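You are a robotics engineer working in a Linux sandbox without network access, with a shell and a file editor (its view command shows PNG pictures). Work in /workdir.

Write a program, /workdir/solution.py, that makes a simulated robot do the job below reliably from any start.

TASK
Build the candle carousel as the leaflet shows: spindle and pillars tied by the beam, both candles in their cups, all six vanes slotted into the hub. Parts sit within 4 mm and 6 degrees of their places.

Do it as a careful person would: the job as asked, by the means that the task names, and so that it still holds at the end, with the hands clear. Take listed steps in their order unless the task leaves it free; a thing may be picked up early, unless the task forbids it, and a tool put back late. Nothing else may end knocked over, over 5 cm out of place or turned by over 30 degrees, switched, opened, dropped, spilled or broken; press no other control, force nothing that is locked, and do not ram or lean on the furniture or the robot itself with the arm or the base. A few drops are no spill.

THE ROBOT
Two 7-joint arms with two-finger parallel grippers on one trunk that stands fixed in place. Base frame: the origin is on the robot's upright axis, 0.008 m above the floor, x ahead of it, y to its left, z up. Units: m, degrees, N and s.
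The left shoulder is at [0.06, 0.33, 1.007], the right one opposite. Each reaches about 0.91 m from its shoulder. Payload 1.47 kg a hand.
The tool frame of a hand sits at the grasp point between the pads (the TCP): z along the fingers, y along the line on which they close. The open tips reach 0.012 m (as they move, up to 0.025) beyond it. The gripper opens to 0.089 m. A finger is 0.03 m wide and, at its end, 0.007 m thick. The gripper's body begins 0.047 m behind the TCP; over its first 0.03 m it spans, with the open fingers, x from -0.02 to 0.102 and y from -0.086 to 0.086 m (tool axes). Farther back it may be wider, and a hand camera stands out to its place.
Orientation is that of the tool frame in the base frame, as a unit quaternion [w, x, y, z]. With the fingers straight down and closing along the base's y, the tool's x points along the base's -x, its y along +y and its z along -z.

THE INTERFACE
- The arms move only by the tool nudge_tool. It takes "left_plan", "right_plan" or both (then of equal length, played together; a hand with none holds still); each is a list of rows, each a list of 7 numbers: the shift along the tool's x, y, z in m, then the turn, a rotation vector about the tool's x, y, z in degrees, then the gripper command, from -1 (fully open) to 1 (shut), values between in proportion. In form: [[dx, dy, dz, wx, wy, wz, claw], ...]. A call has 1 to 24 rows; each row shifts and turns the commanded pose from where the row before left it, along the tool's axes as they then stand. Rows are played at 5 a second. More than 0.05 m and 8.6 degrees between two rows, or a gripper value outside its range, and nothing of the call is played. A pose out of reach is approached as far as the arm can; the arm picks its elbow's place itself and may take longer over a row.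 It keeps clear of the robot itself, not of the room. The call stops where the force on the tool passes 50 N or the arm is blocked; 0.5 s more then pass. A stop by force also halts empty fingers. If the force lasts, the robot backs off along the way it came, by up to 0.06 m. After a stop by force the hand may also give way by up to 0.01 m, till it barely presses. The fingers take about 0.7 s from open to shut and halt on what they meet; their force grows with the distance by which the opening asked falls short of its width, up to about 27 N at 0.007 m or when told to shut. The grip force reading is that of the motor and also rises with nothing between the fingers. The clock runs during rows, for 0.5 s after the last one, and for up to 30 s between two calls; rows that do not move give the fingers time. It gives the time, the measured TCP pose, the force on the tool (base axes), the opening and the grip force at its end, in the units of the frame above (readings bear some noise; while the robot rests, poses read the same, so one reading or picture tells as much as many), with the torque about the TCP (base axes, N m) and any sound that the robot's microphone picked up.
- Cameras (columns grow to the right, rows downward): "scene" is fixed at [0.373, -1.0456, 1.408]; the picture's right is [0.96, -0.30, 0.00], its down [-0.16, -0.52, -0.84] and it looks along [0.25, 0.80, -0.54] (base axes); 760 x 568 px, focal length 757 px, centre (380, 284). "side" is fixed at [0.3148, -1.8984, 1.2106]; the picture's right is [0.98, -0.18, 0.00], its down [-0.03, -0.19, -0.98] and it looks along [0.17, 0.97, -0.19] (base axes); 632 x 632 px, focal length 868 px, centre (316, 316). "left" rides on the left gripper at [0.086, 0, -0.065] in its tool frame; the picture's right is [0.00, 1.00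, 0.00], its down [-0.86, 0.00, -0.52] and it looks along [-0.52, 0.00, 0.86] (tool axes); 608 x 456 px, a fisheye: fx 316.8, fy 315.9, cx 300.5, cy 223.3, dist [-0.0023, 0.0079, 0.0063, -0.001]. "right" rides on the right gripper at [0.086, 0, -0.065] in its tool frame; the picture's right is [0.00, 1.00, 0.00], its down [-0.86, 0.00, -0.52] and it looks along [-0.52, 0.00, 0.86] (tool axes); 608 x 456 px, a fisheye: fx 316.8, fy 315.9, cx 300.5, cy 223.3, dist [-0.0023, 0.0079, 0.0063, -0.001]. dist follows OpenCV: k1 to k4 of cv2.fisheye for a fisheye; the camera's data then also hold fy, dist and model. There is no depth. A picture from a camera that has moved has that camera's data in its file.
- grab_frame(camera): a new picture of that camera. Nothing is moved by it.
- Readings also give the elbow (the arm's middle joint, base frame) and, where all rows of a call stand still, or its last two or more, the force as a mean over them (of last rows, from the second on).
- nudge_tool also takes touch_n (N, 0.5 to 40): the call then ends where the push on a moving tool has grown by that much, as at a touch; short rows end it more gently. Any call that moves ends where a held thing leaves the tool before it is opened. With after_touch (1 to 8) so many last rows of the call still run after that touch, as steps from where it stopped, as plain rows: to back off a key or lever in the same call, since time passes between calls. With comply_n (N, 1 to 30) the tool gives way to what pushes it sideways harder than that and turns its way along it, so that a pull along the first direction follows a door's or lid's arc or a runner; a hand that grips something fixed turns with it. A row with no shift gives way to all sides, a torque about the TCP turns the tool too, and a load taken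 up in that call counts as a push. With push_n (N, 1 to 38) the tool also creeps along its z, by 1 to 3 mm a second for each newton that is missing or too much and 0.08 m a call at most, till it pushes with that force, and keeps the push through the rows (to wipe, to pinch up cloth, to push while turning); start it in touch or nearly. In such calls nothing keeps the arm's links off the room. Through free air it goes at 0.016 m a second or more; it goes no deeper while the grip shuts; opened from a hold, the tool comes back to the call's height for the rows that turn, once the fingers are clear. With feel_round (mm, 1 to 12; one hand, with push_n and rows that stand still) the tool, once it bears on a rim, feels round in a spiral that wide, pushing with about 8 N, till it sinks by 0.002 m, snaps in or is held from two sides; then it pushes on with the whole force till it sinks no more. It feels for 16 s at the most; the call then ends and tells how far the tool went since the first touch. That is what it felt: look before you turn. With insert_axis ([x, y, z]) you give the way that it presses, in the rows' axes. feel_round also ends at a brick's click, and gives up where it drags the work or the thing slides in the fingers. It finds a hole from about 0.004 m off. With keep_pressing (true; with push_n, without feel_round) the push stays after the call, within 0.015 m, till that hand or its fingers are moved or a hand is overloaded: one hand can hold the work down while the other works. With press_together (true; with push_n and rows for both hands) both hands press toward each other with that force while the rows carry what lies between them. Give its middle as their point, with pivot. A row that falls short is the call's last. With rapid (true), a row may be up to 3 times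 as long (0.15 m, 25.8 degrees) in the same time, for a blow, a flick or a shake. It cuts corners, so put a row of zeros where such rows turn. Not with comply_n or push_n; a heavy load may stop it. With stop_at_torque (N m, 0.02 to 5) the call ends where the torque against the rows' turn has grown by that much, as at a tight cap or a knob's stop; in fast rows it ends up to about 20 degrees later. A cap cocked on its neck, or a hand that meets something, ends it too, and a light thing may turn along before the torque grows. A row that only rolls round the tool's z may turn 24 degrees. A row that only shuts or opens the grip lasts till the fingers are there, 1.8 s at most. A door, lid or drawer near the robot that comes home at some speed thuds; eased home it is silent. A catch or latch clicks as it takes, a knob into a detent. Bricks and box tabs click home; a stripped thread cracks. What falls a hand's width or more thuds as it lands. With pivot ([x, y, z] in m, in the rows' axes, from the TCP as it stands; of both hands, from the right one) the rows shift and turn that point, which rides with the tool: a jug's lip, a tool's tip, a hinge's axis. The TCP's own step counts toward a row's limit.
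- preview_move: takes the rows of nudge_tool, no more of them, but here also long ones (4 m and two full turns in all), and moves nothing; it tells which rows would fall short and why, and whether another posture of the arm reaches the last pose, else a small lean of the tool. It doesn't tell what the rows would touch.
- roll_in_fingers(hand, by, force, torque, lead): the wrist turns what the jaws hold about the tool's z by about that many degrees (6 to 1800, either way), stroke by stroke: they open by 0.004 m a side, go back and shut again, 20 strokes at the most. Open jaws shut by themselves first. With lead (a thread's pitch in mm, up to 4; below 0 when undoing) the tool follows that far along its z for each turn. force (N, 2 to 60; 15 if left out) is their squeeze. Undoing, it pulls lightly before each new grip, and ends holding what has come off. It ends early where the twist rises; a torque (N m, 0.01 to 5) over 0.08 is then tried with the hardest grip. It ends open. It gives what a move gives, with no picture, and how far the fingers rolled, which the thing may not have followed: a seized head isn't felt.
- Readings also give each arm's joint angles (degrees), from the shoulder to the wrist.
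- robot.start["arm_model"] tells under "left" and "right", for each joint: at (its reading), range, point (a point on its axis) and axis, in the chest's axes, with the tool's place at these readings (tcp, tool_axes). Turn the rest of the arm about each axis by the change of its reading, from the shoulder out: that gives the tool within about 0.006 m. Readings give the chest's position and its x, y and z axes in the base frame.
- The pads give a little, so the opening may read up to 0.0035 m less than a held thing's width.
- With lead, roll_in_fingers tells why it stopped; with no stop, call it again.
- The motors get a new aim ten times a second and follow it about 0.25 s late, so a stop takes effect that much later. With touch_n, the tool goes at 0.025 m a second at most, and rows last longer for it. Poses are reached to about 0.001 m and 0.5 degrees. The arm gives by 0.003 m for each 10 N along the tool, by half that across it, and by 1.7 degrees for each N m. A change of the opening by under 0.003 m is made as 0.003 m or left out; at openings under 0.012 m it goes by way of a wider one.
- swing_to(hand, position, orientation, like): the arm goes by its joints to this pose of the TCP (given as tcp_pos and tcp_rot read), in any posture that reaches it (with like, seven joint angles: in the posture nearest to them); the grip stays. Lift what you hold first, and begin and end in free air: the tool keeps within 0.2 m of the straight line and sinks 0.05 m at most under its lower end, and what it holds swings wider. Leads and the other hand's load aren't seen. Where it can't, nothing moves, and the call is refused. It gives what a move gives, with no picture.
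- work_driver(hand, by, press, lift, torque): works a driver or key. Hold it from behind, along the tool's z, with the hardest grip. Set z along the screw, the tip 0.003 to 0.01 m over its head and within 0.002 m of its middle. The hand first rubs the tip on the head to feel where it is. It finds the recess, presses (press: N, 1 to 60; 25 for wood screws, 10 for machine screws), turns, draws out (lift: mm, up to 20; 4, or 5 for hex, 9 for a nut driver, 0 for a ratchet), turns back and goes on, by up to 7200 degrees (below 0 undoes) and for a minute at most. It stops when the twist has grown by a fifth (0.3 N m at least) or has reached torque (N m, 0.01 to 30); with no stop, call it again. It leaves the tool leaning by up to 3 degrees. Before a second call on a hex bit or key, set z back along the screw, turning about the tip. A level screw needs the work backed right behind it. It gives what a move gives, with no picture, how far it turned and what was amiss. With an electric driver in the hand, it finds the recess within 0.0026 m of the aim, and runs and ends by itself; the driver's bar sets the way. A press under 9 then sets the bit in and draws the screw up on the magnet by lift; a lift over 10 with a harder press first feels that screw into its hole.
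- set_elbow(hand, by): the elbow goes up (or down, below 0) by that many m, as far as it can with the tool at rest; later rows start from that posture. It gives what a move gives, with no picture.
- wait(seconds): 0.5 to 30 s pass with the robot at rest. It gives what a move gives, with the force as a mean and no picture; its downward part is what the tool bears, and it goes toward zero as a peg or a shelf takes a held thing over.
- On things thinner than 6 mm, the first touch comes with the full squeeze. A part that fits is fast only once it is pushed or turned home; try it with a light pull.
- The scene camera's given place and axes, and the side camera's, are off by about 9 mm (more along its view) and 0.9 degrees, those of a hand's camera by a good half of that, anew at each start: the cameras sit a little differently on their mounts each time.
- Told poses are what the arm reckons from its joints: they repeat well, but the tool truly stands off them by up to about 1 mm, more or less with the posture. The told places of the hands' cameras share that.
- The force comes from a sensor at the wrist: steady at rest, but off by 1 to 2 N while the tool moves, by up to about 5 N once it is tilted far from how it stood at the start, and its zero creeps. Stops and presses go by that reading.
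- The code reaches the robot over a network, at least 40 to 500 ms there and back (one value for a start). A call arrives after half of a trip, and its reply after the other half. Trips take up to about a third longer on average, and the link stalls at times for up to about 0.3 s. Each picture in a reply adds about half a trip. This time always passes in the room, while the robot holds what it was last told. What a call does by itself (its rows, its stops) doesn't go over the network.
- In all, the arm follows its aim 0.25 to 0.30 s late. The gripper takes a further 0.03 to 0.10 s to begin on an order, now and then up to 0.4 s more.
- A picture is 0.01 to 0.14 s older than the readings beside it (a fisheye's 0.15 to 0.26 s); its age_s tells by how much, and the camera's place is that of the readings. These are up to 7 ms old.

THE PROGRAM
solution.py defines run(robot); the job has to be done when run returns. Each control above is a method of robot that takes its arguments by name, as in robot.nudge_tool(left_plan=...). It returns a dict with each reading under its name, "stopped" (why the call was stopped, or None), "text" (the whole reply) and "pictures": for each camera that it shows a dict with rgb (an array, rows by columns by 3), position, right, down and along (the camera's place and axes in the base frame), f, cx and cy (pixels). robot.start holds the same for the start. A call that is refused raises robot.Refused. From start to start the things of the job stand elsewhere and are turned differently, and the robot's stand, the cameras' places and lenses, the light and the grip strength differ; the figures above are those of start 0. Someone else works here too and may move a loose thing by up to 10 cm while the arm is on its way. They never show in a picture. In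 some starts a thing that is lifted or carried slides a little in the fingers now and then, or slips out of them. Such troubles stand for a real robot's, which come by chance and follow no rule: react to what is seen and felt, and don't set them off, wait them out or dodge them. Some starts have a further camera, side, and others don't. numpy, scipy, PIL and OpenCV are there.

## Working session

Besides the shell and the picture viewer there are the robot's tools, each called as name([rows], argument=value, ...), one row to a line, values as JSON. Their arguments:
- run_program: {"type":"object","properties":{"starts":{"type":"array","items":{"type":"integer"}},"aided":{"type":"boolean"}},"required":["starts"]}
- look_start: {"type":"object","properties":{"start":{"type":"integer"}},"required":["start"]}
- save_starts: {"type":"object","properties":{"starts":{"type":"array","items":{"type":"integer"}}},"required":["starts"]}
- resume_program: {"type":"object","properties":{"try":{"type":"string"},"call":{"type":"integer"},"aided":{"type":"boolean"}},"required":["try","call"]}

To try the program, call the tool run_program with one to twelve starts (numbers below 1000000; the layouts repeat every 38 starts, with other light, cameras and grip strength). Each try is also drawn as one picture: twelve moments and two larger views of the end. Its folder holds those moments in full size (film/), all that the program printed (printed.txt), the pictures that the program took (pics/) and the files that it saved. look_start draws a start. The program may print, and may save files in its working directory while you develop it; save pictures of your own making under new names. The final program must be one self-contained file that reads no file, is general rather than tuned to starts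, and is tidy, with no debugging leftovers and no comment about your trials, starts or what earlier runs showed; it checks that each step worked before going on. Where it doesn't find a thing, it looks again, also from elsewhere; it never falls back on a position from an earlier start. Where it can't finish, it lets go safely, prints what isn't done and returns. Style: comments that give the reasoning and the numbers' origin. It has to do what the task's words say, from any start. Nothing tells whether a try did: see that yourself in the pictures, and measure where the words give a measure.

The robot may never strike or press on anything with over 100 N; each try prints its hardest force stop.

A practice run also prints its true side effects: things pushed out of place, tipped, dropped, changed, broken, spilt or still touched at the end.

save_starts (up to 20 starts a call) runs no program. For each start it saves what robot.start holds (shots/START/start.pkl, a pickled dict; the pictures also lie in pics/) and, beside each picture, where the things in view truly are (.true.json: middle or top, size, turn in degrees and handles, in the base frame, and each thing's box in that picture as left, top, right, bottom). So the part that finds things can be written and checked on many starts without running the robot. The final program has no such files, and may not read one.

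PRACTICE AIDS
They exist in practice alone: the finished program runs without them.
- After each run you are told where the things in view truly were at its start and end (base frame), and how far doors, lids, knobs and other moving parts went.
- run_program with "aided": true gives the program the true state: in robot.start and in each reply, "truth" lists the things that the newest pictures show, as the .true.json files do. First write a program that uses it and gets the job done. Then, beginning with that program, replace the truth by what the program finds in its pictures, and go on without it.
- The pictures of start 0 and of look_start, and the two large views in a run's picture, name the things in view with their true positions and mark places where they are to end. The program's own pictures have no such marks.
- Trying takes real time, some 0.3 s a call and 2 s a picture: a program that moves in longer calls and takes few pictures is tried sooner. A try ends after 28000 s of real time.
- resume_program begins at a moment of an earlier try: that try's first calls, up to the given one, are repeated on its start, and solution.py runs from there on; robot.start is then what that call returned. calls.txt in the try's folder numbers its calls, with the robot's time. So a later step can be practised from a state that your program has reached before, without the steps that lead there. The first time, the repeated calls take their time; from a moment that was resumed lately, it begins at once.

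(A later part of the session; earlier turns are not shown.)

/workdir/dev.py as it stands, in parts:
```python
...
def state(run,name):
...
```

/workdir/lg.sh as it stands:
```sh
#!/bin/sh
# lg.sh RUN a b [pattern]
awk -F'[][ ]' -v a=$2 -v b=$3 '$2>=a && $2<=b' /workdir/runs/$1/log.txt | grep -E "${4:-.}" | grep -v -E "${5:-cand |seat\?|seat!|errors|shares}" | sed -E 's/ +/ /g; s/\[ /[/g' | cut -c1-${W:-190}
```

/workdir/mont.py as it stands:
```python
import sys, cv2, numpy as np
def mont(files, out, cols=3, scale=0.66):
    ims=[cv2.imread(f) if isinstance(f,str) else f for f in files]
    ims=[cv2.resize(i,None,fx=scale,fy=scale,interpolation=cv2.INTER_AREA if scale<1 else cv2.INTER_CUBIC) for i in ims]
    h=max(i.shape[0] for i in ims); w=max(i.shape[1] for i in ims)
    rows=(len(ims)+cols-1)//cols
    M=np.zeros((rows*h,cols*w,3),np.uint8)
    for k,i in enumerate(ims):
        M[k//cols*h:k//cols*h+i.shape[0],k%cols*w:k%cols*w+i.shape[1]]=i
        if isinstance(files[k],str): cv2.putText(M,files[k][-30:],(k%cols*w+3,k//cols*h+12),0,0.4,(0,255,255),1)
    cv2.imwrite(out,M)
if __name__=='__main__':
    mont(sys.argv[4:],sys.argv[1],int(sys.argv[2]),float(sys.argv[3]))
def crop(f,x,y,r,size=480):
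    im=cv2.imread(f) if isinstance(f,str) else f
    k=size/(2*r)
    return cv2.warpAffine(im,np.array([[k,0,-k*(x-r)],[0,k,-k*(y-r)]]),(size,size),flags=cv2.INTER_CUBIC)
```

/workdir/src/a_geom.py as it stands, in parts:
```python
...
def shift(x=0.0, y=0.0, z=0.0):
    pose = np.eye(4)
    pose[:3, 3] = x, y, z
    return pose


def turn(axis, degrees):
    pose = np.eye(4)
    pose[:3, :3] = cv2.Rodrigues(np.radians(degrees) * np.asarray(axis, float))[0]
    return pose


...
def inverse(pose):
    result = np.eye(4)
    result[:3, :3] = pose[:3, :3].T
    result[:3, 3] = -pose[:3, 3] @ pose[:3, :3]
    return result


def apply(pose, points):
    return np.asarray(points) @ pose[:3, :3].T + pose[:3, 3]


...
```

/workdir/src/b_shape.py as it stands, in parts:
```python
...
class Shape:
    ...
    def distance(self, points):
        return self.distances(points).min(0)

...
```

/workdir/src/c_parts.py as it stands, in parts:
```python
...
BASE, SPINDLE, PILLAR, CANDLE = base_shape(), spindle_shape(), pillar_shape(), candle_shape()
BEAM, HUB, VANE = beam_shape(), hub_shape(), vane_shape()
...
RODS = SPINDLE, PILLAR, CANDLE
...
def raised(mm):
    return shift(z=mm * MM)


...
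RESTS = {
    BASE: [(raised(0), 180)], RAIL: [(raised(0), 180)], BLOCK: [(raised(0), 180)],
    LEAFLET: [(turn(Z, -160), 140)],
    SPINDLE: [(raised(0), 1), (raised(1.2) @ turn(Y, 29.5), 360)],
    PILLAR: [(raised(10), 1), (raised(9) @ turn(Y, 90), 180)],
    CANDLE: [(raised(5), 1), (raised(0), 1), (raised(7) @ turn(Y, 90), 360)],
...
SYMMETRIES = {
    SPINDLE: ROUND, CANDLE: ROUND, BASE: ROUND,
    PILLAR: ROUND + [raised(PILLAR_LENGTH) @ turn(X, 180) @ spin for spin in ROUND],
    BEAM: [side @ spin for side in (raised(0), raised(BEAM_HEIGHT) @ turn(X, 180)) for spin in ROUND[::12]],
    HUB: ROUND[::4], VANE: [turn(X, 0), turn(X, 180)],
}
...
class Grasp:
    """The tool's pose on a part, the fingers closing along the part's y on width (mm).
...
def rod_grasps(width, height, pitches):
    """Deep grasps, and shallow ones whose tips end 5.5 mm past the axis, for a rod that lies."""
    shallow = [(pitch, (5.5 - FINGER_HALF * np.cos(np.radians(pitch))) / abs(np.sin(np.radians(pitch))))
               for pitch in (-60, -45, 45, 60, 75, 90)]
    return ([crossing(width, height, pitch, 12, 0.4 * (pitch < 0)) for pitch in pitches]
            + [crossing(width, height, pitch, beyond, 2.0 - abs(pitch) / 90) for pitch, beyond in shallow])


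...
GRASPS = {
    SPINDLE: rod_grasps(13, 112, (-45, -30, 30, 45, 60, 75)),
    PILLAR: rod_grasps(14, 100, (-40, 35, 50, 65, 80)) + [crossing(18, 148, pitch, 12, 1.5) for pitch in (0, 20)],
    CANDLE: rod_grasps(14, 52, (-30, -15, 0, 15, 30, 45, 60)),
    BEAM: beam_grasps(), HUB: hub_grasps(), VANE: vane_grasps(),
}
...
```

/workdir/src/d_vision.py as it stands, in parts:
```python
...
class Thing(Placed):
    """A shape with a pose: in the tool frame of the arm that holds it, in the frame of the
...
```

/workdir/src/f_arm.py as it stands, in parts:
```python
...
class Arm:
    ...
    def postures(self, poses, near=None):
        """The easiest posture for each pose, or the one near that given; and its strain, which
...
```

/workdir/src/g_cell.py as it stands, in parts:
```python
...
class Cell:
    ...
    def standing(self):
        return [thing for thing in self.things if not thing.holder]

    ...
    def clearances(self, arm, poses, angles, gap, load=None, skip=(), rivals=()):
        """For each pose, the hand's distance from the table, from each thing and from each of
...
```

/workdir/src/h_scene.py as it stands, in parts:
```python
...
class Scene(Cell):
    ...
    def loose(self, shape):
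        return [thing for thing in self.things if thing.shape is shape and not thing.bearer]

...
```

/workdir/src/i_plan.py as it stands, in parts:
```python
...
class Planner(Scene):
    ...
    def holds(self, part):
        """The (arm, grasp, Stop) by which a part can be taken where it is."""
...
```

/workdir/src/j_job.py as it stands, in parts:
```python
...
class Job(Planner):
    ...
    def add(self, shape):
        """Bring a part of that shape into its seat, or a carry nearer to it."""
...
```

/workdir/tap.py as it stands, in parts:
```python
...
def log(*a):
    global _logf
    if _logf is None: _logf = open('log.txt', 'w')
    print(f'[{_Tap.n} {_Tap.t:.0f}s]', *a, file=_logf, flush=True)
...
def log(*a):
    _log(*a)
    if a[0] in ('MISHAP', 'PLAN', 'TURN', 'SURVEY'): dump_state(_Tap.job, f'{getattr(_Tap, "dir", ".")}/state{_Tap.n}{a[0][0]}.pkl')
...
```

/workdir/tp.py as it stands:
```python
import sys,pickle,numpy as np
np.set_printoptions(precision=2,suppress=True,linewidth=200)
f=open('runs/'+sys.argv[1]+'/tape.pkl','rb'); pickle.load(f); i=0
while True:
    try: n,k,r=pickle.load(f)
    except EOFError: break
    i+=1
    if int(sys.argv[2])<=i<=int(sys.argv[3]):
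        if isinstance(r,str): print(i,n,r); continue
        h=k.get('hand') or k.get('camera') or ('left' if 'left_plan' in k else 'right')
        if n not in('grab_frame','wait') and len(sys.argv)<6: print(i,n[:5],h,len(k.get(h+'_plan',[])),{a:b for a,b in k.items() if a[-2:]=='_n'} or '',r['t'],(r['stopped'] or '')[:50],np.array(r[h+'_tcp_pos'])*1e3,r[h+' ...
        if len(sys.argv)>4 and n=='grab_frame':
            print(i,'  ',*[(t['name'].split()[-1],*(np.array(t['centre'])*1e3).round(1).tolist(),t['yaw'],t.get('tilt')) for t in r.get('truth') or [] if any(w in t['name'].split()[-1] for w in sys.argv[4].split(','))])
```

```bash
cd /workdir; for r in runs/025_*; do echo == $r; grep -E "FUMBLE|MISHAP|END|STOP|REFUSED|Trace" $r/log.txt | sed -E 's/ +/ /g' | cut -c1-130; done
```

```text
== runs/025_start27
[33 70s] FUMBLES {'spindle': 0, 'pillar': 1, 'hub': 0, 'vane': 4}
[35 74s] FUMBLE spindle 0.48 [ 0.77 -0.01 0.81]
[38 77s] MISHAP spindle 1 of 1 the spindle slipped out of the left hand
[150 273s] FUMBLE pillar 0.01 [0.71 0.14 0.79]
[173 310s] MISHAP pillar 2 of 2 the pillar has shifted in the fingers
[329 586s] MISHAP beam 1 of 1 the beam slipped out of the right hand
[423 743s] FUMBLE hub 0.61 [ 0.57 -0.23 0.92]
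[426 747s] MISHAP hub 1 of 1 the hub slipped out of the right hand
[719 1327s] FUMBLE vane 0.67 [ 0.53 -0.33 0.79]
[722 1330s] MISHAP vane 5 of 6 the vane slipped out of the right hand
[775 1417s] REFUSED swing_to it found no way there; nothing moved
[906 1647s] END real 2971 cpu 386
== runs/025_start37
[33 70s] FUMBLES {'spindle': 0, 'pillar': 1, 'beam': 0, 'hub': 0, 'vane': 4}
[35 74s] FUMBLE spindle 0.17 [0.79 0.25 0.8 ]
[38 77s] MISHAP spindle 1 of 1 the spindle slipped out of the left hand
[76 144s] MISHAP spindle 1 of 1 the spindle slipped out of the left hand
[209 380s] FUMBLE pillar 0.37 [0.6 0.18 0.83]
[212 383s] MISHAP pillar 2 of 2 the pillar slipped out of the left hand
[427 761s] FUMBLE beam 0.31 [0.51 0.15 0.86]
[430 765s] MISHAP beam 1 of 1 the beam slipped out of the left hand
[482 878s] REFUSED swing_to it found no way there; nothing moved
[485 884s] MISHAP beam 1 of 1 the beam slipped out of the left hand
[579 1043s] FUMBLE hub 0.54 [ 0.48 -0.08 0.91]
[582 1047s] MISHAP hub 1 of 1 the hub slipped out of the right hand
[807 1492s] FUMBLE vane 0.51 [ 0.52 -0.2 0.91]
[810 1496s] MISHAP vane 5 of 6 the vane slipped out of the right hand
[972 1817s] right STOP None 5.5 0.6
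[973 1818s] right STOP None 5.3 0.5
[1015 1877s] END real 3441 cpu 545
== runs/025_start76
[35 73s] FUMBLES {'pillar': 0, 'candle': 0, 'vane': 2}
[37 77s] MISHAP spindle 1 of 1 the spindle slipped out of the left hand
[66 122s] MISHAP spindle 1 of 1 no hand can take the spindle where it lies
[153 331s] FUMBLE pillar 0.62 [0.61 0.01 0.83]
[156 335s] MISHAP pillar 1 of 2 the pillar slipped out of the left hand
[282 557s] FUMBLE candle 0 [0.68 0.11 0.78]
[285 560s] MISHAP candle 1 of 2 the candle slipped out of the right hand
[648 1234s] FUMBLE vane 0.16 [ 0.65 -0.39 0.83]
[651 1238s] MISHAP vane 3 of 6 the vane slipped out of the right hand
[831 1565s] REFUSED swing_to it found no way there; nothing moved
[893 1663s] END real 3003 cpu 415
== runs/025_start77
[33 65s] FUMBLES {'pillar': 0, 'beam': 0, 'hub': 0}
[76 133s] FUMBLE pillar 0 [0.74 0.28 0.8 ]
[311 526s] FUMBLE beam 0.47 [0.6 0.11 0.9 ]
[314 529s] MISHAP beam 1 of 1 the beam slipped out of the right hand
[421 702s] FUMBLE hub 0.19 [ 0.52 -0.11 0.84]
[424 705s] MISHAP hub 1 of 1 the hub slipped out of the right hand
[811 1396s] REFUSED swing_to it found no way there; nothing moved
[880 1494s] END real 2750 cpu 330
== runs/025_start78
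[34 79s] FUMBLES {'spindle': 0, 'hub': 0}
[36 84s] FUMBLE spindle 0.12 [0.54 0.47 0.8 ]
[39 88s] MISHAP spindle 1 of 1 the spindle slipped out of the left hand
[316 607s] FUMBLE hub 0.69 [ 0.59 -0. 0.93]
[319 611s] MISHAP hub 1 of 1 the hub slipped out of the left hand
[591 1205s] REFUSED swing_to it found no way there; nothing moved
[734 1480s] END real 2742 cpu 322
== runs/025_start79
[33 83s] FUMBLES {'pillar': 1, 'beam': 0, 'hub': 0, 'vane': 2}
[120 257s] FUMBLE pillar 0.07 [0.56 0.3 0.81]
[123 261s] MISHAP pillar 2 of 2 the pillar slipped out of the left hand
[272 593s] FUMBLE beam 0 [0.41 0.28 0.79]
[275 598s] MISHAP beam 1 of 1 the beam slipped out of the left hand
[303 659s] MISHAP beam 1 of 1 the fingers met something on their way to the beam
[401 864s] FUMBLE hub 0.66 [ 0.51 -0.02 0.94]
[404 869s] MISHAP hub 1 of 1 the hub slipped out of the right hand
[604 1375s] FUMBLE vane 0 [ 0.53 -0.35 0.82]
[607 1380s] MISHAP vane 3 of 6 the vane slipped out of the right hand
[756 1713s] REFUSED swing_to it found no way there; nothing moved
[887 1979s] END real 3363 cpu 456
== runs/025_start80
[35 76s] FUMBLES {'beam': 0, 'hub': 0}
[300 573s] FUMBLE beam 0 [0.47 0.11 0.79]
[303 576s] MISHAP beam 1 of 1 the beam slipped out of the right hand
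[397 752s] FUMBLE hub 0.03 [ 0.36 -0.3 0.79]
[400 756s] MISHAP hub 1 of 1 the hub slipped out of the left hand
[436 833s] MISHAP hub 1 of 1 the hub slipped out of the left hand
[551 1066s] REFUSED swing_to it found no way there; nothing moved
[792 1535s] END real 2687 cpu 313
== runs/025_start82
[33 70s] FUMBLES {'spindle': 0, 'beam': 0, 'vane': 2}
[36 77s] FUMBLE spindle 0.71 [0.54 0.09 0.83]
[39 81s] MISHAP spindle 1 of 1 the spindle slipped out of the left hand
[313 537s] FUMBLE beam 0.48 [0.47 0.14 0.9 ]
[316 541s] MISHAP beam 1 of 1 the beam slipped out of the left hand
[349 600s] MISHAP beam 1 of 1 the fingers shut to 25.7 mm on the beam
[448 754s] MISHAP hub 1 of 1 the hub is not where it was
[475 796s] MISHAP looking the pillar is not where it was
[596 1023s] REFUSED swing_to it found no way there; nothing moved
[598 1028s] REFUSED swing_to it found no way there; nothing moved
[626 1082s] FUMBLE vane 0.56 [ 0.51 -0.15 0.93]
[629 1086s] MISHAP vane 3 of 6 the vane slipped out of the right hand
[674 1175s] REFUSED swing_to it found no way there; nothing moved
[891 1528s] MISHAP vane 6 of 6 no hand can take the vane where it lies
[939 1627s] END real 2986 cpu 427
== runs/025_start83
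[33 70s] FUMBLES {'spindle': 0, 'candle': 1, 'beam': 0}
[36 76s] FUMBLE spindle 0.67 [0.53 0.2 0.84]
[39 81s] MISHAP spindle 1 of 1 the spindle slipped out of the left hand
[86 166s] MISHAP spindle 1 of 1 no hand can take the spindle where it lies
[134 286s] MISHAP spindle 1 of 1 no hand can take the spindle where it lies
[174 388s] MISHAP spindle 1 of 1 no hand can take the spindle where it lies
[218 500s] MISHAP spindle 1 of 1 no hand can take the spindle where it lies
[266 622s] MISHAP spindle 1 of 1 no hand can take the spindle where it lies
[306 728s] MISHAP spindle 1 of 1 no hand can take the spindle where it lies
[350 840s] MISHAP spindle 1 of 1 no hand can take the spindle where it lies
[398 955s] END real 2525 cpu 763
== runs/025_start84
[33 77s] FUMBLES {'candle': 1, 'beam': 0}
[205 423s] FUMBLE candle 0.63 [0.59 0.11 0.87]
[208 427s] MISHAP candle 2 of 2 the candle slipped out of the left hand
[301 622s] FUMBLE beam 0.21 [0.42 0.25 0.83]
[304 627s] MISHAP beam 1 of 1 the beam slipped out of the left hand
[671 1412s] MISHAP vane 6 of 6 the vane slipped out of the right hand
[702 1476s] MISHAP vane 6 of 6 the fingers met something on their way to the vane
[892 1826s] END real 3145 cpu 356
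== runs/025_start85
[33 76s] FUMBLES {'pillar': 1, 'beam': 0, 'hub': 0, 'vane': 2}
[72 148s] REFUSED swing_to it found no way there; nothing moved
[115 246s] FUMBLE pillar 0.22 [0.55 0.34 0.82]
[118 250s] MISHAP pillar 2 of 2 the pillar slipped out of the left hand
[288 611s] MISHAP beam 1 of 1 the beam is not where it was
[324 682s] FUMBLE beam 0 [0.45 0.51 0.79]
[327 686s] MISHAP beam 1 of 1 the beam slipped out of the left hand
[365 766s] MISHAP beam 1 of 1 the beam slipped out of the left hand
[466 969s] FUMBLE hub 0 [ 0.41 -0.19 0.79]
[469 973s] MISHAP hub 1 of 1 the hub slipped out of the left hand
[655 1376s] FUMBLE vane 0.24 [ 0.56 -0.3 0.87]
[658 1380s] MISHAP vane 3 of 6 the vane slipped out of the right hand
[893 1866s] REFUSED swing_to it found no way there; nothing moved
[956 1982s] END real 3223 cpu 415
== runs/025_start86
[33 76s] FUMBLES {'pillar': 1, 'hub': 0, 'vane': 0}
[111 212s] FUMBLE pillar 0 [0.76 0.31 0.79]
[117 220s] MISHAP pillar 2 of 2 the pillar slid far in the left hand
[354 669s] FUMBLE hub 0.24 [ 0.61 -0.15 0.85]
[357 673s] MISHAP hub 1 of 1 the hub slipped out of the left hand
[434 821s] FUMBLE vane 0 [ 0.75 -0.32 0.8 ]
[437 825s] MISHAP vane 1 of 6 the vane slipped out of the right hand
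[760 1502s] REFUSED swing_to it found no way there; nothing moved
[901 1743s] END real 3120 cpu 444
```

View /workdir/runs/025_start83/film.png

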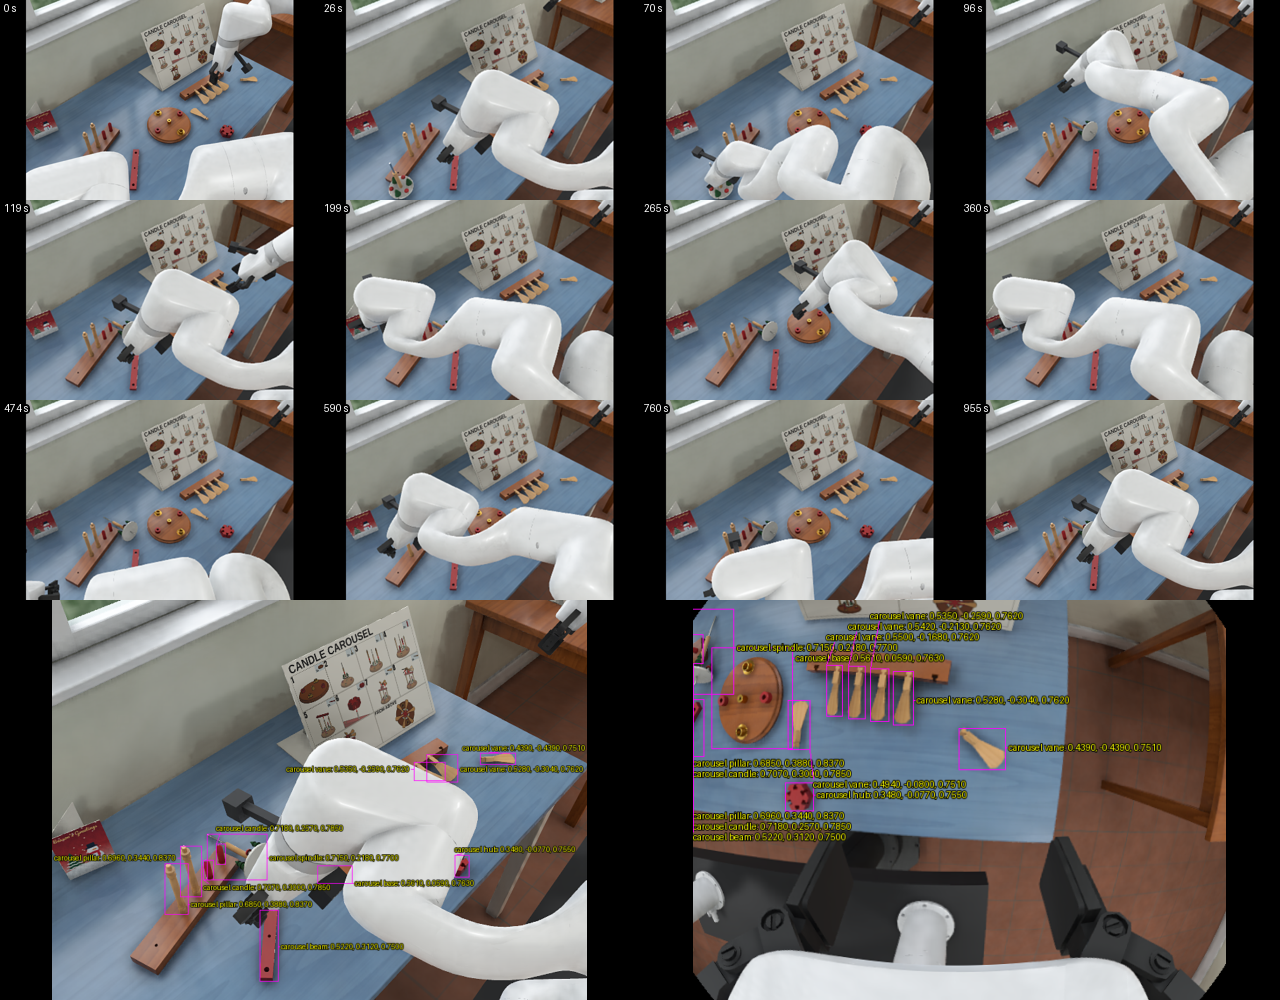

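```bash
cd /workdir && cat > t32.py <<'E'
from dev import *
def why(J,p):
    print(p.shape.name,p.pose[:3,3],p.pose[:3,2],'table',J.table.height)
    names=['table','ped']+[t.shape.name for t in J.standing() if t is not p]
    for g in GRASPS[p.shape]:
        best=None
        for arm in J.arms:
            P=p.pose@np.array(SYMMETRIES[p.shape])@g.pose
            P=P[P[:,2,2]<0.1]
            if not len(P): continue
            a,c=arm.postures(P); ok=np.isfinite(c)
            if not ok.any(): continue
            r=J.clearances(arm,P[ok],a[ok],g.gap,None,[p]); i=r.min(1).argmax()
            if best is None or r[i].min()>best[0]/1e3: best=(round(r[i].min()*1e3,1),names[r[i].argmin()],arm.name,round(c[ok][i],2))
        if best and best[0]>-12: print('  ',g.width,g.pitch,round(g.cost,1),best)
if __name__=='__main__':
  for run,n,sh in (('025_start83','86M',SPINDLE),('025_start76','66M',SPINDLE),('025_start82','891M',VANE)):
    J=state(run,n); why(J,J.loose(sh)[0])
E
python3 t32.py; W=170 ./lg.sh 025_start82 340 480 "MISHAP|PLAN|pre-grasp|gap|INSPECT|put down|PLACED"; W=170 ./lg.sh 025_start79 275 345 "MISHAP|PLAN|pre-grasp|gap|INSPECT|put down|PLACED";  W=170 ./lg.sh 025_start37 960 990 "MISHAP|PLAN|pre-grasp|gap|INSPECT|put down|PLACED|STOP|TURN|turned"; W=170 ./lg.sh 025_start84 660 760 "MISHAP|PLAN|pre-grasp|gap|INSPECT|put down|PLACED|STOP|TURN|turned"
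```

```text
spindle [0.62 0.21 0.79] [ 0.97  0.04 -0.24] table 0.7438804541429275
spindle [ 0.89 -0.61  0.73] [-0.23  0.44  0.87] table 0.7311451699182068
   13 -45 0.4 (np.float64(-8.1), 'leaflet', 'right', np.float64(0.17))
   13 -30 0.4 (np.float64(-9.7), 'leaflet', 'right', np.float64(1.01))
   13 45 0.0 (np.float64(-8.1), 'leaflet', 'right', np.float64(0.17))
   13 60 0.0 (np.float64(-8.3), 'leaflet', 'right', np.float64(2.85))
   13 75 0.0 (np.float64(-8.3), 'leaflet', 'right', np.float64(1.61))
   13 -60 1.3 (np.float64(-5.7), 'leaflet', 'right', np.float64(0.69))
   13 -45 1.5 (np.float64(-5.7), 'leaflet', 'right', np.float64(0.19))
   13 45 1.5 (np.float64(-5.7), 'leaflet', 'right', np.float64(0.19))
   13 60 1.3 (np.float64(-5.7), 'leaflet', 'right', np.float64(0.13))
   13 75 1.2 (np.float64(-7.9), 'leaflet', 'right', np.float64(1.72))
   13 90 1.0 (np.float64(-8.2), 'leaflet', 'right', np.float64(2.25))
vane [ 0.74 -0.59  0.76] [-0.01  0.05  1.  ] table 0.7399188660389905
[341 575s] PLAN beam left 0.52 0 [28. 15. -0. 137. -0. 29. 73.] True [43. 3. -0. 117. 0. 59. 20.]
[346 595s] pre-grasp beam 0.52 [-0.91 2.55 -0.05 -0. 0. -1.79]
[348 599s] gap 25.7 [-0.3 0.7 0.9]
[349 600s] MISHAP beam 1 of 1 the fingers shut to 25.7 mm on the beam
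[379 640s] PLAN beam right 0.59 0 [51. 39. 0. 96. -0. 45. 8.] True [44. 5. 0. 116. -0. 59. -113.]
[385 659s] pre-grasp beam 0.57 [0.49 -0.12 0.01 0. -0. 0.55]
[387 665s] gap 25.1 [0.1 -0.1 0.5]
[439 740s] PLACED beam [0.1 0.34 174.13] [0.1 0.34 -0.47 -0.09 -0.11 -0.08]
[439 740s] PLAN hub left 0.21 20 [65. 48. -0. 88. -3. 24. 7.] True [44. -11. -0. 135. -3. 36. 8.]
[448 754s] pre-grasp hub 0.0 [0.82 0.11 -0. -0. -0. -0.06]
[448 754s] MISHAP hub 1 of 1 the hub is not where it was
[475 796s] MISHAP looking the pillar is not where it was
[275 598s] MISHAP beam 1 of 1 the beam slipped out of the left hand
[297 640s] PLAN beam left 0.33 0 [7. 2. 0. 153. 0. 25. -90.] True [30. 22. -0. 90. 0. 67. -53.]
[302 655s] pre-grasp beam 0.94 [0.3 -0.77 0.09 0. 0. 0.04]
[303 659s] MISHAP beam 1 of 1 the fingers met something on their way to the beam
[328 703s] PLAN beam right 0.4 20 [63. 56. 0. 71. 11. 35. -28.] True [30. 25. 0. 89. 21. 59. -77.]
[334 723s] pre-grasp beam 0.96 [-0.76 -0.32 0. 0. -0. -0.12]
[336 730s] gap 24.0 [0.4 0.3 0.1]
[963 1797s] PLACED vane [-12.9 -22.45 16.05] [0.04 0.06 -0.05 -0.24 3.07 0.05]
[963 1797s] TURN right 0.03 42 3
[968 1807s] pre-grasp vane 0.93 [0.22 0.29 -0.21 0.19 0.06 -0.56]
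[970 1813s] gap 12.0 [-0.6 -0.3 0.5]
[971 1815s] turned None [-1.5 -0.7 -0.2] [0. 0. 0.]
[972 1817s] right STOP None 5.5 0.6
[973 1818s] right STOP None 5.3 0.5
[975 1820s] TURN right 0.06 35 6
[978 1824s] pre-grasp vane 0.91 [0.09 -0.52 -0.46 -1.57 -0.54 0.08]
[980 1829s] gap 12.399999999999999 [-0.8 -0.4 0. ]
[981 1831s] turned None [-0.4 -0.4 0. ] [-0. 0. 0.]
[662 1390s] PLAN vane right 1.26 35 [-35. 32. 0. 119. 65. 60. -102.] True [33. 5. 0. 120. 28. 29. -49.]
[667 1401s] pre-grasp vane 0.85 [0.25 0.33 0.09 0. 0.02 -0.03]
[669 1407s] gap 12.1 [-1.2 0.7 -0.9]
[671 1412s] MISHAP vane 6 of 6 the vane slipped out of the right hand
[696 1452s] PLAN vane right 1.54 42 [-3. 45. 0. 98. 55. 75. -104.] True [34. 4. 1. 123. 42. 23. -62.]
[701 1472s] pre-grasp vane 0.84 [0.45 -0.46 -0.04 -0.01 -0.05 0.07]
[702 1476s] MISHAP vane 6 of 6 the fingers met something on their way to the vane
[732 1526s] TURN right 0.09 35 0
[737 1542s] pre-grasp vane 0.76 [0.78 -0.4 0.27 -0.11 0.55 -0.08]
[739 1549s] gap 12.1 [-1.1 0.5 -1. ]
[740 1551s] turned None [-1.2 0.6 -0.9] [0. 0. 0.]
[744 1556s] PLAN vane right 2.26 24 [2. 46. 0. 90. 38. 75. -91.] True [33. 9. 0. 110. 15. 42. -37.]
[748 1565s] pre-grasp vane 0.77 [0.48 -0.35 -0.17 -0.01 -0.02 0.03]
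[750 1571s] gap 12.1 [-1.5 0.4 -0.9]
```

```bash
cd /workdir && W=200 ./lg.sh 025_start82 449 500 "." "errors|cand (ra|bl|va)"; W=170 ./lg.sh 025_start76 37 100 "cand spi|MISHAP|PLAN" xx| awk '$6>0.45 || /MISH|PLAN/' | head -20; python3 tp.py 025_start37 969 975 | cut -c1-250
```

```text
[472 786s] base [411.91 4.15 739.87] 0.70 401 [1.17 -0.13 -13.93 0.33 -0.45 -0.25] [-0.91 3.96 -5.88 -0. 0.48 0.24]
[472 786s] seat? hub 0.55 [3.6 0.24 -0.07 0.81 0.16 -0. ] [-0. 0. 0.]
[472 786s] seat? vane 0.04 [0.01 0.12 0.05 0.35 -0.45 3.94] [-0. 0. 0.]
[472 786s] seat? vane 0.0 [0. 0. 0. 0. 0. 0.] [-0. 0. 0.]
[472 786s] seat? vane 0.0 [0. -0. 0. 0. -0. -0.] [-0. 0. 0.]
[472 786s] seat? vane 0.0 [0. -0.03 0.03 0.29 -0.61 -1.16] [-0. 0. 0.]
[472 786s] seat? vane 0.0 [-0. -0.02 0.06 0.07 -0.87 -0.86] [-0. 0. 0.]
[472 786s] seat? vane 0.0 [-0.02 -0. 0.19 -0.35 -2.89 -0.22] [-0. 0. 0.]
[472 786s] seat? beam 0.96 [0.19 0.87 0.01 0.19 -0.08 0.03] [-0. 0. 0.]
[472 786s] seat? pillar 0.92 [-0.18 0.12 0.33 0.17 0.06 -0. ] [-0. 0. 0.]
[472 786s] seat? pillar 0.87 [-0.05 -0. 0.68 0.15 -0.02 0. ] [-0. 0. 0.]
[472 786s] seat? spindle 0.86 [-0.11 -0.39 1.4 -0.37 -0.11 -0. ] [-0. 0. 0.]
[472 786s] seat? candle 0.94 [-0.17 -0.16 0.71 -0.54 -0.05 -0. ] [-0. 0. 0.]
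[472 786s] seat? candle 0.89 [0.02 0.02 0.35 -0.35 0.22 0. ] [-0. 0. 0.]
[472 786s] SURVEY 4 [('ba', 412, 4, 760), ('hu+', 408, 5, 955), ('be+', 411, 3, 921), ('pi+', 475, -22, 844), ('pi+', 349, 31, 845), ('sp+', 412, 3, 861), ('ca+', 439, 69, 797), ('ca+', 384, -61, 797)
[472 786s] vantage 1.89
[475 796s] measured hub ['0.14 135'] [-2.65 2.31 -0.22 -2.09 -0.74 2.09] [3.79 -14.93 0. ]
[475 796s] shares ba 0.76/60 hu 0.14/135 be 0.15/31 pi 0.00/0 pi 0.24/56 sp 0.90/36 ca 0.67/6 ca 0.81/13
[475 796s] MISHAP looking the pillar is not where it was
[498 828s] base [411.9 4.06 740.19] 0.58 764 [1.17 -0.13 -13.93 0.33 -0.45 -0.25] [-0.91 3.96 -5.88 -0. 0.48 0.24]
[498 828s] seat? hub 0.17 [2.58 3.6 -0.39 2.09 -3.71 0.07] [0. 0. 0.]
[498 828s] seat? beam 0.95 [0.6 0.42 -0.98 -0.15 0.11 -0.01] [0. 0. 0.]
[498 828s] seat? pillar 0.85 [-0.31 -0.15 0.91 0.02 0.05 -0. ] [0. 0. 0.]
[498 828s] seat? pillar 0.82 [0.03 -0.39 -0.37 -0.14 -0.27 -0. ] [0. 0. 0.]
[498 828s] seat? spindle 0.83 [-0.11 0.09 0.55 0.14 -0.08 0. ] [0. 0. 0.]
[498 828s] seat? candle 0.97 [0.24 0.23 -0.42 0.31 -0.23 0. ] [0. 0. 0.]
[498 828s] seat? candle 0.92 [-0.44 -0. -0.39 -0.02 0.29 0. ] [0. 0. 0.]
[498 828s] cand hub 0.64 0.97 466 [0.35 -0.37 0.74] [-0. 0. 1.] False
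[498 828s] cand hub 0.54 0.87 326 [0.35 -0.37 0.76] [-0. 0. -1.] False
[498 828s] SURVEY 6 [('ba', 412, 4, 761), ('be+', 411, 4, 920), ('pi+', 475, -22, 845), ('pi+', 350, 30, 844), ('sp+', 412, 4, 861), ('ca+', 384, -61, 796), ('ca+', 440, 69, 796), ('le', 792, -568, 87
[498 828s] PLAN hub left 0.22 20 [68. 60. 0. 65. 0. 35. -0.] True [43. -11. -0. 135. -3. 36. 8.]
[37 77s] MISHAP spindle 1 of 1 the spindle slipped out of the left hand
[66 122s] cand spindle 0.3 0.83 44 [0.89 -0.61 0.73] [-0.23 0.44 0.87] False
[66 122s] cand spindle 0.26 0.71 11 [0.88 -0.51 0.73] [-0.33 0.36 0.87] False
[66 122s] cand spindle 0.25 0.54 93 [0.84 -0.46 0.73] [-0.47 -0.16 0.87] False
[66 122s] MISHAP spindle 1 of 1 no hand can take the spindle where it lies
[84 172s] cand spindle 0.3 0.46 258 [0.69 0.2 0.73] [0. -0. 1.] False
[84 172s] cand spindle 0.26 0.56 136 [0.8 -0.23 0.73] [0.16 -0.46 0.87] False
[84 172s] cand spindle 0.24 0.7 20 [1.02 -0.6 0.73] [-0.33 0.37 0.87] False
[84 172s] cand spindle 0.22 0.58 9 [0.95 -0.6 0.73] [-0.25 0.42 0.87] False
969 nudge right 15 {'touch_n': 4} 1811.8  [513.6 -13.4 976.3] [-0.8, -0.5, 0.7] 18.0 [22, -2, 10, 140, -20, -3, 19] 
970 nudge right 1  1812.8  [513.5 -13.3 976.1] [-0.6, -0.3, 0.5] 12.0 [22, -2, 10, 140, -20, -3, 19] 
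971 nudge right 4 {'touch_n': 6} 1814.8  [513.4 -14.4 975.2] [-1.5, -0.7, -0.2] 12.0 [37, -2, -1, 141, 5, -4, -4] 
972 nudge right 1  1816.7  [511.2 -10.7 976. ] [0.3, -1.8, 0.4] 18.0 [35, -2, 1, 141, 1, -4, -1] 
973 nudge right 6  1818.5  [ 482.4  -37.4 1013.6] [-0.3, -0.6, -0.2] 18.0 [35, -14, 0, 146, 2, 3, -2] 
```

```bash
cd /workdir && cat > t33.py <<'E'
from dev import *
import copy
rng=np.random.default_rng(1)
def tight(g,slack=2.5):
    h=copy.copy(g); h.gap=g.width+2*slack; return h
def shallow(w,h): return rod_grasps(w,h,())
LIE={SPINDLE:raised(48.6)@turn(Y,103.6),PILLAR:RESTS[PILLAR][1][0],CANDLE:RESTS[CANDLE][2][0],BEAM:RESTS[BEAM][0][0],HUB:RESTS[HUB][0][0],VANE:RESTS[VANE][1][0]}
EX={SPINDLE:{'h92':shallow(13,92),'h130':shallow(13,130),'needle':shallow(5,160),'pin':shallow(5,5)},
    PILLAR:{'h45':shallow(14,45),'h15':shallow(18,18)},
    CANDLE:{'h15':shallow(14,15),'h35':shallow(14,35)},
    BEAM:{'x60':[Grasp(24,0,60,2,7)]}, HUB:{}, VANE:{}}
for sh in LIE:
  if len(sys.argv)>1 and sh.name not in sys.argv: continue
  res=collections.Counter(); n=0
  for run,name in (('025_start83','39M'),('025_start82','39M'),('025_start27','38M')) if sh in RODS else (('025_start82','316M'),('025_start79','275M'),('025_start80','303M')):
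    J=state(run,name); J.things=[t for t in J.things if not t.holder]
    for a in J.arms: a.load=None
    k=0
    while k<14:
        P=shift(rng.uniform(.35,.8),rng.uniform(-.4,.45),J.table.height)@turn(Z,rng.uniform(0,360))@shift(*-apply(LIE[sh],sh.middle)[:2])@LIE[sh]
        b=sh.balls; d=min((t.shape.distance(apply(inverse(t.place)@P,b[:,:3]))-.8*b[:,3]).min() for t in J.things)
        if not 0<d<0.008: continue
        k+=1; n+=1; p=Thing(sh,P); J.things.append(p); G=GRASPS[sh]
        if not J.holds(p):
            res['none']+=1; ok=set()
            for nm,gs in {'':G,**EX[sh]}.items():
                for suffix,gg in (('',gs),('T',[tight(g) for g in gs])):
                    if nm+suffix=='': continue
                    GRASPS[sh]=gg
                    if J.holds(p): res[nm+suffix]+=1; ok.add(1)
            GRASPS[sh]=G; res['any']+=bool(ok)
        J.things.pop()
  print(sh.name,n,dict(res),flush=True)
J=state('025_start83','86M'); p=J.loose(SPINDLE)[0]; G=GRASPS[SPINDLE]
for nm,gs in {'':G,**EX[SPINDLE]}.items():
    for suffix,gg in (('',gs),('T',[tight(g) for g in gs])):
        GRASPS[SPINDLE]=gg; print(nm+suffix,len(J.holds(p)))
E
python3 t33.py; cat runs/02[345]*/log.txt | grep " cand " | awk '($6>0.7 && $5+$6>1 && $NF=="False") || ($6>0.55 && $5+$6>1 && $NF=="True")' | awk '$7<110' | sed -E 's/ +/ /g' | cut -c1-100 | head -30
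```

```text
spindle 42 {'none': 4, 'h92': 3, 'h92T': 3, 'h130': 2, 'h130T': 2, 'pin': 3, 'pinT': 3, 'any': 4, 'needle': 1, 'needleT': 2, 'T': 1}
pillar 42 {'none': 8, 'T': 2, 'h45T': 4, 'h15T': 4, 'any': 4, 'h45': 2, 'h15': 3}
candle 42 {'none': 18, 'h15': 8, 'h15T': 10, 'h35': 4, 'h35T': 6, 'any': 12, 'T': 3}
beam 42 {'none': 12, 'any': 6, 'T': 2, 'x60': 6, 'x60T': 6}
hub 42 {'none': 6, 'any': 0}
vane 42 {'none': 9, 'any': 3, 'T': 3}
 0
T 0
h92 0
h92T 0
h130 0
h130T 0
needle 0
needleT 0
pin 2
pinT 2
[26 39s] cand candle 0.4 0.88 109 [0.68 0.29 0.74] [0. 0. 1.] False
[279 480s] cand vane 0.68 0.86 100 [ 0.64 -0.54 0.75] [-0.05 0.02 1. ] False
[345 601s] cand vane 0.67 0.86 98 [ 0.64 -0.54 0.75] [-0.05 0.02 1. ] False
[206 379s] cand candle 0.67 0.85 45 [0.71 0.05 0.74] [0. 0. 1.] False
[206 379s] cand candle 0.65 0.9 57 [0.71 0.1 0.74] [-0. -0. 1.] False
[206 379s] cand candle 0.63 0.92 56 [0.71 0.1 0.73] [ 0. -0. 1.] False
[206 379s] cand candle 0.63 0.87 43 [0.71 0.05 0.73] [0. 0. 1.] False
[206 379s] cand vane 0.69 0.85 102 [ 0.64 -0.54 0.75] [-0.05 0.02 1. ] False
[97 177s] cand candle 0.59 0.96 109 [0.6 0.16 0.74] [ 0. -0. 1.] False
[97 177s] cand candle 0.55 0.9 103 [0.6 0.16 0.73] [0. 0. 1.] False
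[97 177s] cand candle 0.46 0.95 97 [0.6 0.2 0.74] [-0. -0. 1.] False
[97 177s] cand candle 0.43 0.92 92 [0.6 0.2 0.73] [-0. -0. 1.] False
[66 122s] cand spindle 0.3 0.83 44 [ 0.89 -0.61 0.73] [-0.23 0.44 0.87] False
[66 122s] cand candle 0.62 0.95 108 [0.69 0.16 0.73] [0. 0. 1.] False
[84 172s] cand candle 0.6 0.93 81 [0.68 0.16 0.74] [0. 0. 1.] False
[84 172s] cand candle 0.57 0.85 78 [0.68 0.16 0.73] [0. 0. 1.] False
[84 172s] cand candle 0.56 0.96 74 [0.68 0.11 0.74] [0. 0. 1.] False
[84 172s] cand candle 0.54 0.92 73 [0.68 0.11 0.73] [ 0. -0. 1.] False
[309 600s] cand candle 0.59 0.92 82 [0.69 0.16 0.74] [0. 0. 1.] False
[309 600s] cand candle 0.54 0.91 78 [0.68 0.16 0.73] [ 0. -0. 1.] False
[26 43s] cand candle 0.42 0.96 107 [0.72 0.25 0.74] [-0. 0. 1.] False
[26 43s] cand candle 0.38 0.97 101 [0.72 0.25 0.73] [-0. 0. 1.] False
[68 131s] cand candle 0.55 0.92 106 [0.72 0.21 0.73] [0. 0. 1.] False
[425 798s] cand vane 0.36 0.93 98 [ 0.36 -0.49 0.75] [-0.31 -0.46 0.83] False
[472 786s] cand vane 0.68 0.97 94 [ 0.39 -0.58 0.75] [-0.45 0.33 0.83] False
[472 786s] cand vane 0.68 0.82 106 [ 0.4 -0.58 0.76] [0.02 0.05 1. ] False
[891 1528s] cand vane 0.33 0.71 28 [ 0.74 -0.59 0.76] [-0.01 0.05 1. ] False
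[68 125s] cand candle 0.65 0.92 105 [0.72 0.26 0.75] [-0. 0. 1.] False
[68 125s] cand candle 0.61 0.9 104 [0.72 0.26 0.75] [ 0. -0. 1.] False
[68 125s] cand candle 0.58 0.96 82 [0.71 0.3 0.75] [-0. 0. 1.] False
```

```bash
cd /workdir && cat > q6.py <<'E'
import re,glob,collections,numpy as np,sys
R=[]
for f in sorted(sum((glob.glob(f'runs/{a}_*/log.txt') for a in sys.argv[1:]),[])):
    cur=None
    for l in open(f):
        if ' PLAN ' in l and 'True' in l:
            a=[np.array(x.split(),float) for x in re.findall(r'\[([-\d. ]+)\]',l)]
            cur=dict(run=f[5:-8],n=l.split()[0],shape=l.split()[3],q=a[-1],pecks=0)
        elif ' peck ' in l and cur: cur['pecks']+=1
        elif ('PLACED' in l or 'did not go' in l) and cur: R.append(cur); cur=None
for sh in ('spindle','pillar','candle','beam','hub','vane'):
    for lo,hi in ((0,8),(8,16),(16,30),(30,200)):
        p=[r['pecks'] for r in R if r['shape']==sh and lo<=abs(r['q'][5])<hi]
        if p: print(sh,lo,hi,len(p),round(np.mean(p),1),max(p),end=' | ')
    print()
for r in sorted(R,key=lambda r:-r['pecks'])[:12]: print(r)
E
python3 q6.py 023 024 025
```

```text
spindle 0 8 11 1.0 1 | spindle 8 16 11 1.2 2 | spindle 16 30 7 1.0 1 | spindle 30 200 6 1.2 2 | 
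pillar 0 8 4 1.2 2 | pillar 8 16 3 1.0 1 | pillar 30 200 63 3.1 18 | 
candle 0 8 1 3.0 3 | candle 16 30 3 1.0 1 | candle 30 200 66 2.1 15 | 
beam 30 200 34 2.5 6 | 
hub 30 200 33 1.0 1 | 
vane 0 8 9 1.1 2 | vane 8 16 4 1.0 1 | vane 16 30 38 1.4 6 | vane 30 200 146 1.5 9 | 
{'run': '025_start77', 'n': '[109', 'shape': 'pillar', 'q': array([ 43.,  45.,  -0.,  75., -41.,  52.,  89.]), 'pecks': 18}
{'run': '024_start37', 'n': '[208', 'shape': 'candle', 'q': array([29., 43.,  0., 80., -0., 57., 80.]), 'pecks': 15}
{'run': '024_start37', 'n': '[101', 'shape': 'pillar', 'q': array([ 29.,  17.,   2., 148.,   9., -35.,  -4.]), 'pecks': 13}
{'run': '024_start21', 'n': '[57', 'shape': 'pillar', 'q': array([  16.,   34.,    0.,   89.,   34.,   74., -126.]), 'pecks': 10}
{'run': '024_start31', 'n': '[116', 'shape': 'pillar', 'q': array([ 45.,  44.,   0., 113.,   3., -42.,  -2.]), 'pecks': 10}
{'run': '025_start80', 'n': '[194', 'shape': 'candle', 'q': array([ 40.,  34.,  -1., 149., -27., -63.,  -1.]), 'pecks': 10}
{'run': '025_start77', 'n': '[682', 'shape': 'vane', 'q': array([ 21.,  20.,   0.,  98.,  35.,  42., -72.]), 'pecks': 9}
{'run': '025_start82', 'n': '[181', 'shape': 'pillar', 'q': array([  30.,   -3.,    1.,  142.,   50.,   48., -119.]), 'pecks': 8}
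{'run': '023_start25', 'n': '[99', 'shape': 'pillar', 'q': array([ 39.,  18.,  -2., 147., -11., -35.,   5.]), 'pecks': 7}
{'run': '024_start28', 'n': '[104', 'shape': 'pillar', 'q': array([ 22.,  35.,   1., 131.,   9., -52.,  -3.]), 'pecks': 7}
{'run': '025_start76', 'n': '[331', 'shape': 'candle', 'q': array([ 56.,  62.,   0.,  57., -53.,  60., 103.]), 'pecks': 7}
{'run': '023_start19', 'n': '[198', 'shape': 'candle', 'q': array([27., 39.,  0., 85.,  0., 56., 47.]), 'pecks': 6}
```

```bash
cd /workdir && W=150 ./lg.sh 024_start37 208 330 "peck|watch|measured candle|PLACED" | head -42;  W=150 ./lg.sh 024_start21 57 130 "peck|watch|measured pi|PLACED" | head -24
```

```text
[208 386s] PLACED pillar [68.05 0.21 20.65] [-0.21 -0.07 -0.35 0.02 0.37 -0. ]
[222 415s] watch [108.25 -187.5 125. ] [-1. 46. -0. 82. 58. 84. -49.]
[226 422s] watch [-159.39 -276.07 27.89] [7. 9. 1. 141. 103. 40. 37.]
[232 430s] measured candle ['0.80 27', '0.90 37', '0.68 31'] [-0.56 0.26 2.11 0.15 -0.21 -0. ] 
[234 434s] peck candle [0. 0.] [0. 0.] left 13.0 of 13.5 True [-0.04 -0.26] [-0.1 0.4 -0.2]
[237 438s] peck candle [-0.19 0.13] [0. 0.] left 12.3 of 13.5 True [0.12 -0.03] [-0.2 0.1 -0.1]
[240 443s] peck candle [0.03 -0.27] [0. 0.] left 13.0 of 13.5 True [0.25 -0.38] [-0.2 0.2 0.2]
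[243 447s] peck candle [0.27 0.26] [0. 0.] left 12.7 of 13.5 True [0.12 -0.42] [-0.2 0.4 0.1]
[244 448s] watch [-159.28 -276.89 28.18] [7. 9. 1. 141. 102. 40. 36.]
[246 452s] watch [119.54 -207.05 73.09] [-1. 54. -0. 69. 58. 92. 3.]
[253 462s] measured candle ['0.93 37', '0.88 30', '0.82 30'] [0.16 -0.11 0.03 -0.04 -0.18 0. ] 
[255 465s] peck candle [-0.51 -0.07] [0. 0.] left 13.1 of 13.5 True [0.11 -0.21] [0.2 0.3 0.2]
[258 470s] peck candle [0.49 -0.23] [0. 0.] left 12.9 of 13.5 True [-0.34 -0.24] [-0.2 0.4 0.1]
[261 474s] peck candle [-0.16 0.45] [0. 0.] left 12.5 of 13.5 True [0.29 -0.42] [0. 0.2 0.3]
[264 478s] peck candle [-0.32 -0.45] [0. 0.] left 12.9 of 13.5 True [0.12 0.08] [0.4 0.2 0.2]
[265 479s] watch [118.83 -206.22 73.26] [-1. 54. -0. 69. 58. 91. 3.]
[267 481s] watch [-124.52 -215.68 21.79] [-2. 30. 0. 123. 100. 68. 74.]
[273 489s] measured candle ['0.85 30', '0.93 37', '0.88 30'] [0.03 -0.06 0.09 0.04 -0.1 -0. ] 
[275 493s] peck candle [0.69 0.18] [0. 0.] left 12.8 of 13.5 True [0.2 -0.12] [-0.3 -0.2 0.3]
[278 497s] peck candle [-0.72 0.22] [0. 0.] left 13.3 of 13.5 True [0.29 -0.59] [-0.3 0.3 0.4]
[281 501s] peck candle [0.35 -0.54] [0. 0.] left 13.6 of 13.5 True [0.02 -0.33] [0.1 0.3 0.4]
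[284 505s] peck candle [0.26 0.6 ] [0. 0.] left 12.2 of 13.5 True [0.2 -0.5] [-0.1 0. 0.2]
[285 506s] watch [-124.61 -215.07 20.84] [-2. 30. 0. 123. 101. 68. 74.]
[287 508s] watch [119.54 -207.05 73.09] [-1. 54. -0. 68. 58. 92. 3.]
[293 517s] measured candle ['0.90 38', '0.85 30', '0.79 31'] [-0.13 0.08 -0.17 -0.15 -0.13 0. ] 
[295 520s] peck candle [-0.78 -0.33] [0. 0.] left 13.5 of 13.5 True [-0. -0.69] [0. 0.6 0.3]
[298 525s] peck candle [0.92 -0.15] [0. 0.] left 13.0 of 13.5 True [-0.15 -0.56] [-0.5 0.3 0.3]
[301 530s] peck candle [-0.56 0.58] [0. 0.] left 0.6 of 13.5 True [0.11 -0.61] [0.2 0. 0.5]
[304 531s] measured candle ['0.61 15', '0.75 13'] [-0.28 -0.24 -0.06 -0.1 0.89 0. ] 
[309 536s] measured candle ['0.90 37', '0.91 40'] [0.01 -0.06 1.2 -0.11 -0.05 0. ] 
[309 536s] PLACED candle [-0.04 -71.05 21.5 ] [0.01 -0.06 1.2 -0.11 -0.05 -0. ]
[321 564s] watch [-122.47 -122.47 100. ] [0. 32. -1. 148. -62. -61. -82.]
[327 573s] watch [56.04 -209.13 125. ] [7. 3. 1. 135. 65. 59. -2.]
[57 126s] PLACED spindle [0.45 0.03 21.51] [-0.38 -0.26 1.31 0.13 -0.19 0. ]
[71 159s] watch [-122.47 -122.47 100. ] [8. 38. -1. 130. -60. -55. -70.]
[77 169s] watch [108.25 -187.5 125. ] [10. 29. 0. 98. 54. 72. 3.]
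[85 186s] measured pillar ['0.91 110', '0.93 108', '0.53 29'] [-0.79 0.32 1.71 0.1 0.01 -0. ] 
[87 191s] peck pillar [0. 0.] [0. 0.] left 12.1 of 13 True [0.46 0.35] [-0.4 0.5 -0.3]
[90 196s] peck pillar [-0.19 0.13] [0. 0.] left 11.5 of 13 True [-0.16 -0.03] [0.2 0.5 0.6]
[93 201s] peck pillar [0.03 -0.27] [0. 0.] left 11.1 of 13 True [0.14 0.01] [-0.2 0.2 0.2]
[96 206s] peck pillar [0.27 0.26] [0. 0.] left 11.2 of 13 True [-0.22 -0.35] [-0.5 -0.1 -0.1]
[97 208s] watch [108.57 -186.73 124.37] [10. 30. 0. 98. 54. 72. 3.]
[99 212s] watch [-122.47 -122.47 100. ] [8. 37. -1. 130. -60. -55. -70.]
[107 227s] measured pillar ['0.92 108', '0.88 110', '0.44 29'] [-0.37 -0.39 -0.05 -0.09 0.22 0. ] 
[109 231s] peck pillar [-0.51 -0.07] [0. 0.] left 11.5 of 13 True [0.16 -0.42] [-0.3 0.4 -0.3]
[112 236s] peck pillar [0.49 -0.23] [0. 0.] left 11.8 of 13 True [-0.51 0.17] [0.1 0.1 1. ]
[115 241s] peck pillar [-0.16 0.45] [0. 0.] left 11.5 of 13 True [-0.35 -0.33] [0.1 -0.1 0.5]
[118 246s] peck pillar [-0.32 -0.45] [0. 0.] left 11.6 of 13 True [0.28 0.43] [-0.4 0.3 -0.6]
[119 248s] watch [-122.36 -123.21 100.36] [8. 37. -1. 130. -61. -55. -70.]
[121 251s] watch [108.25 -187.5 125. ] [10. 29. 0. 98. 54. 72. 3.]
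[129 269s] measured pillar ['0.88 110', '0.91 108', '0.59 29'] [-0.13 0.16 -0.09 0.17 0.04 0. ] 
```

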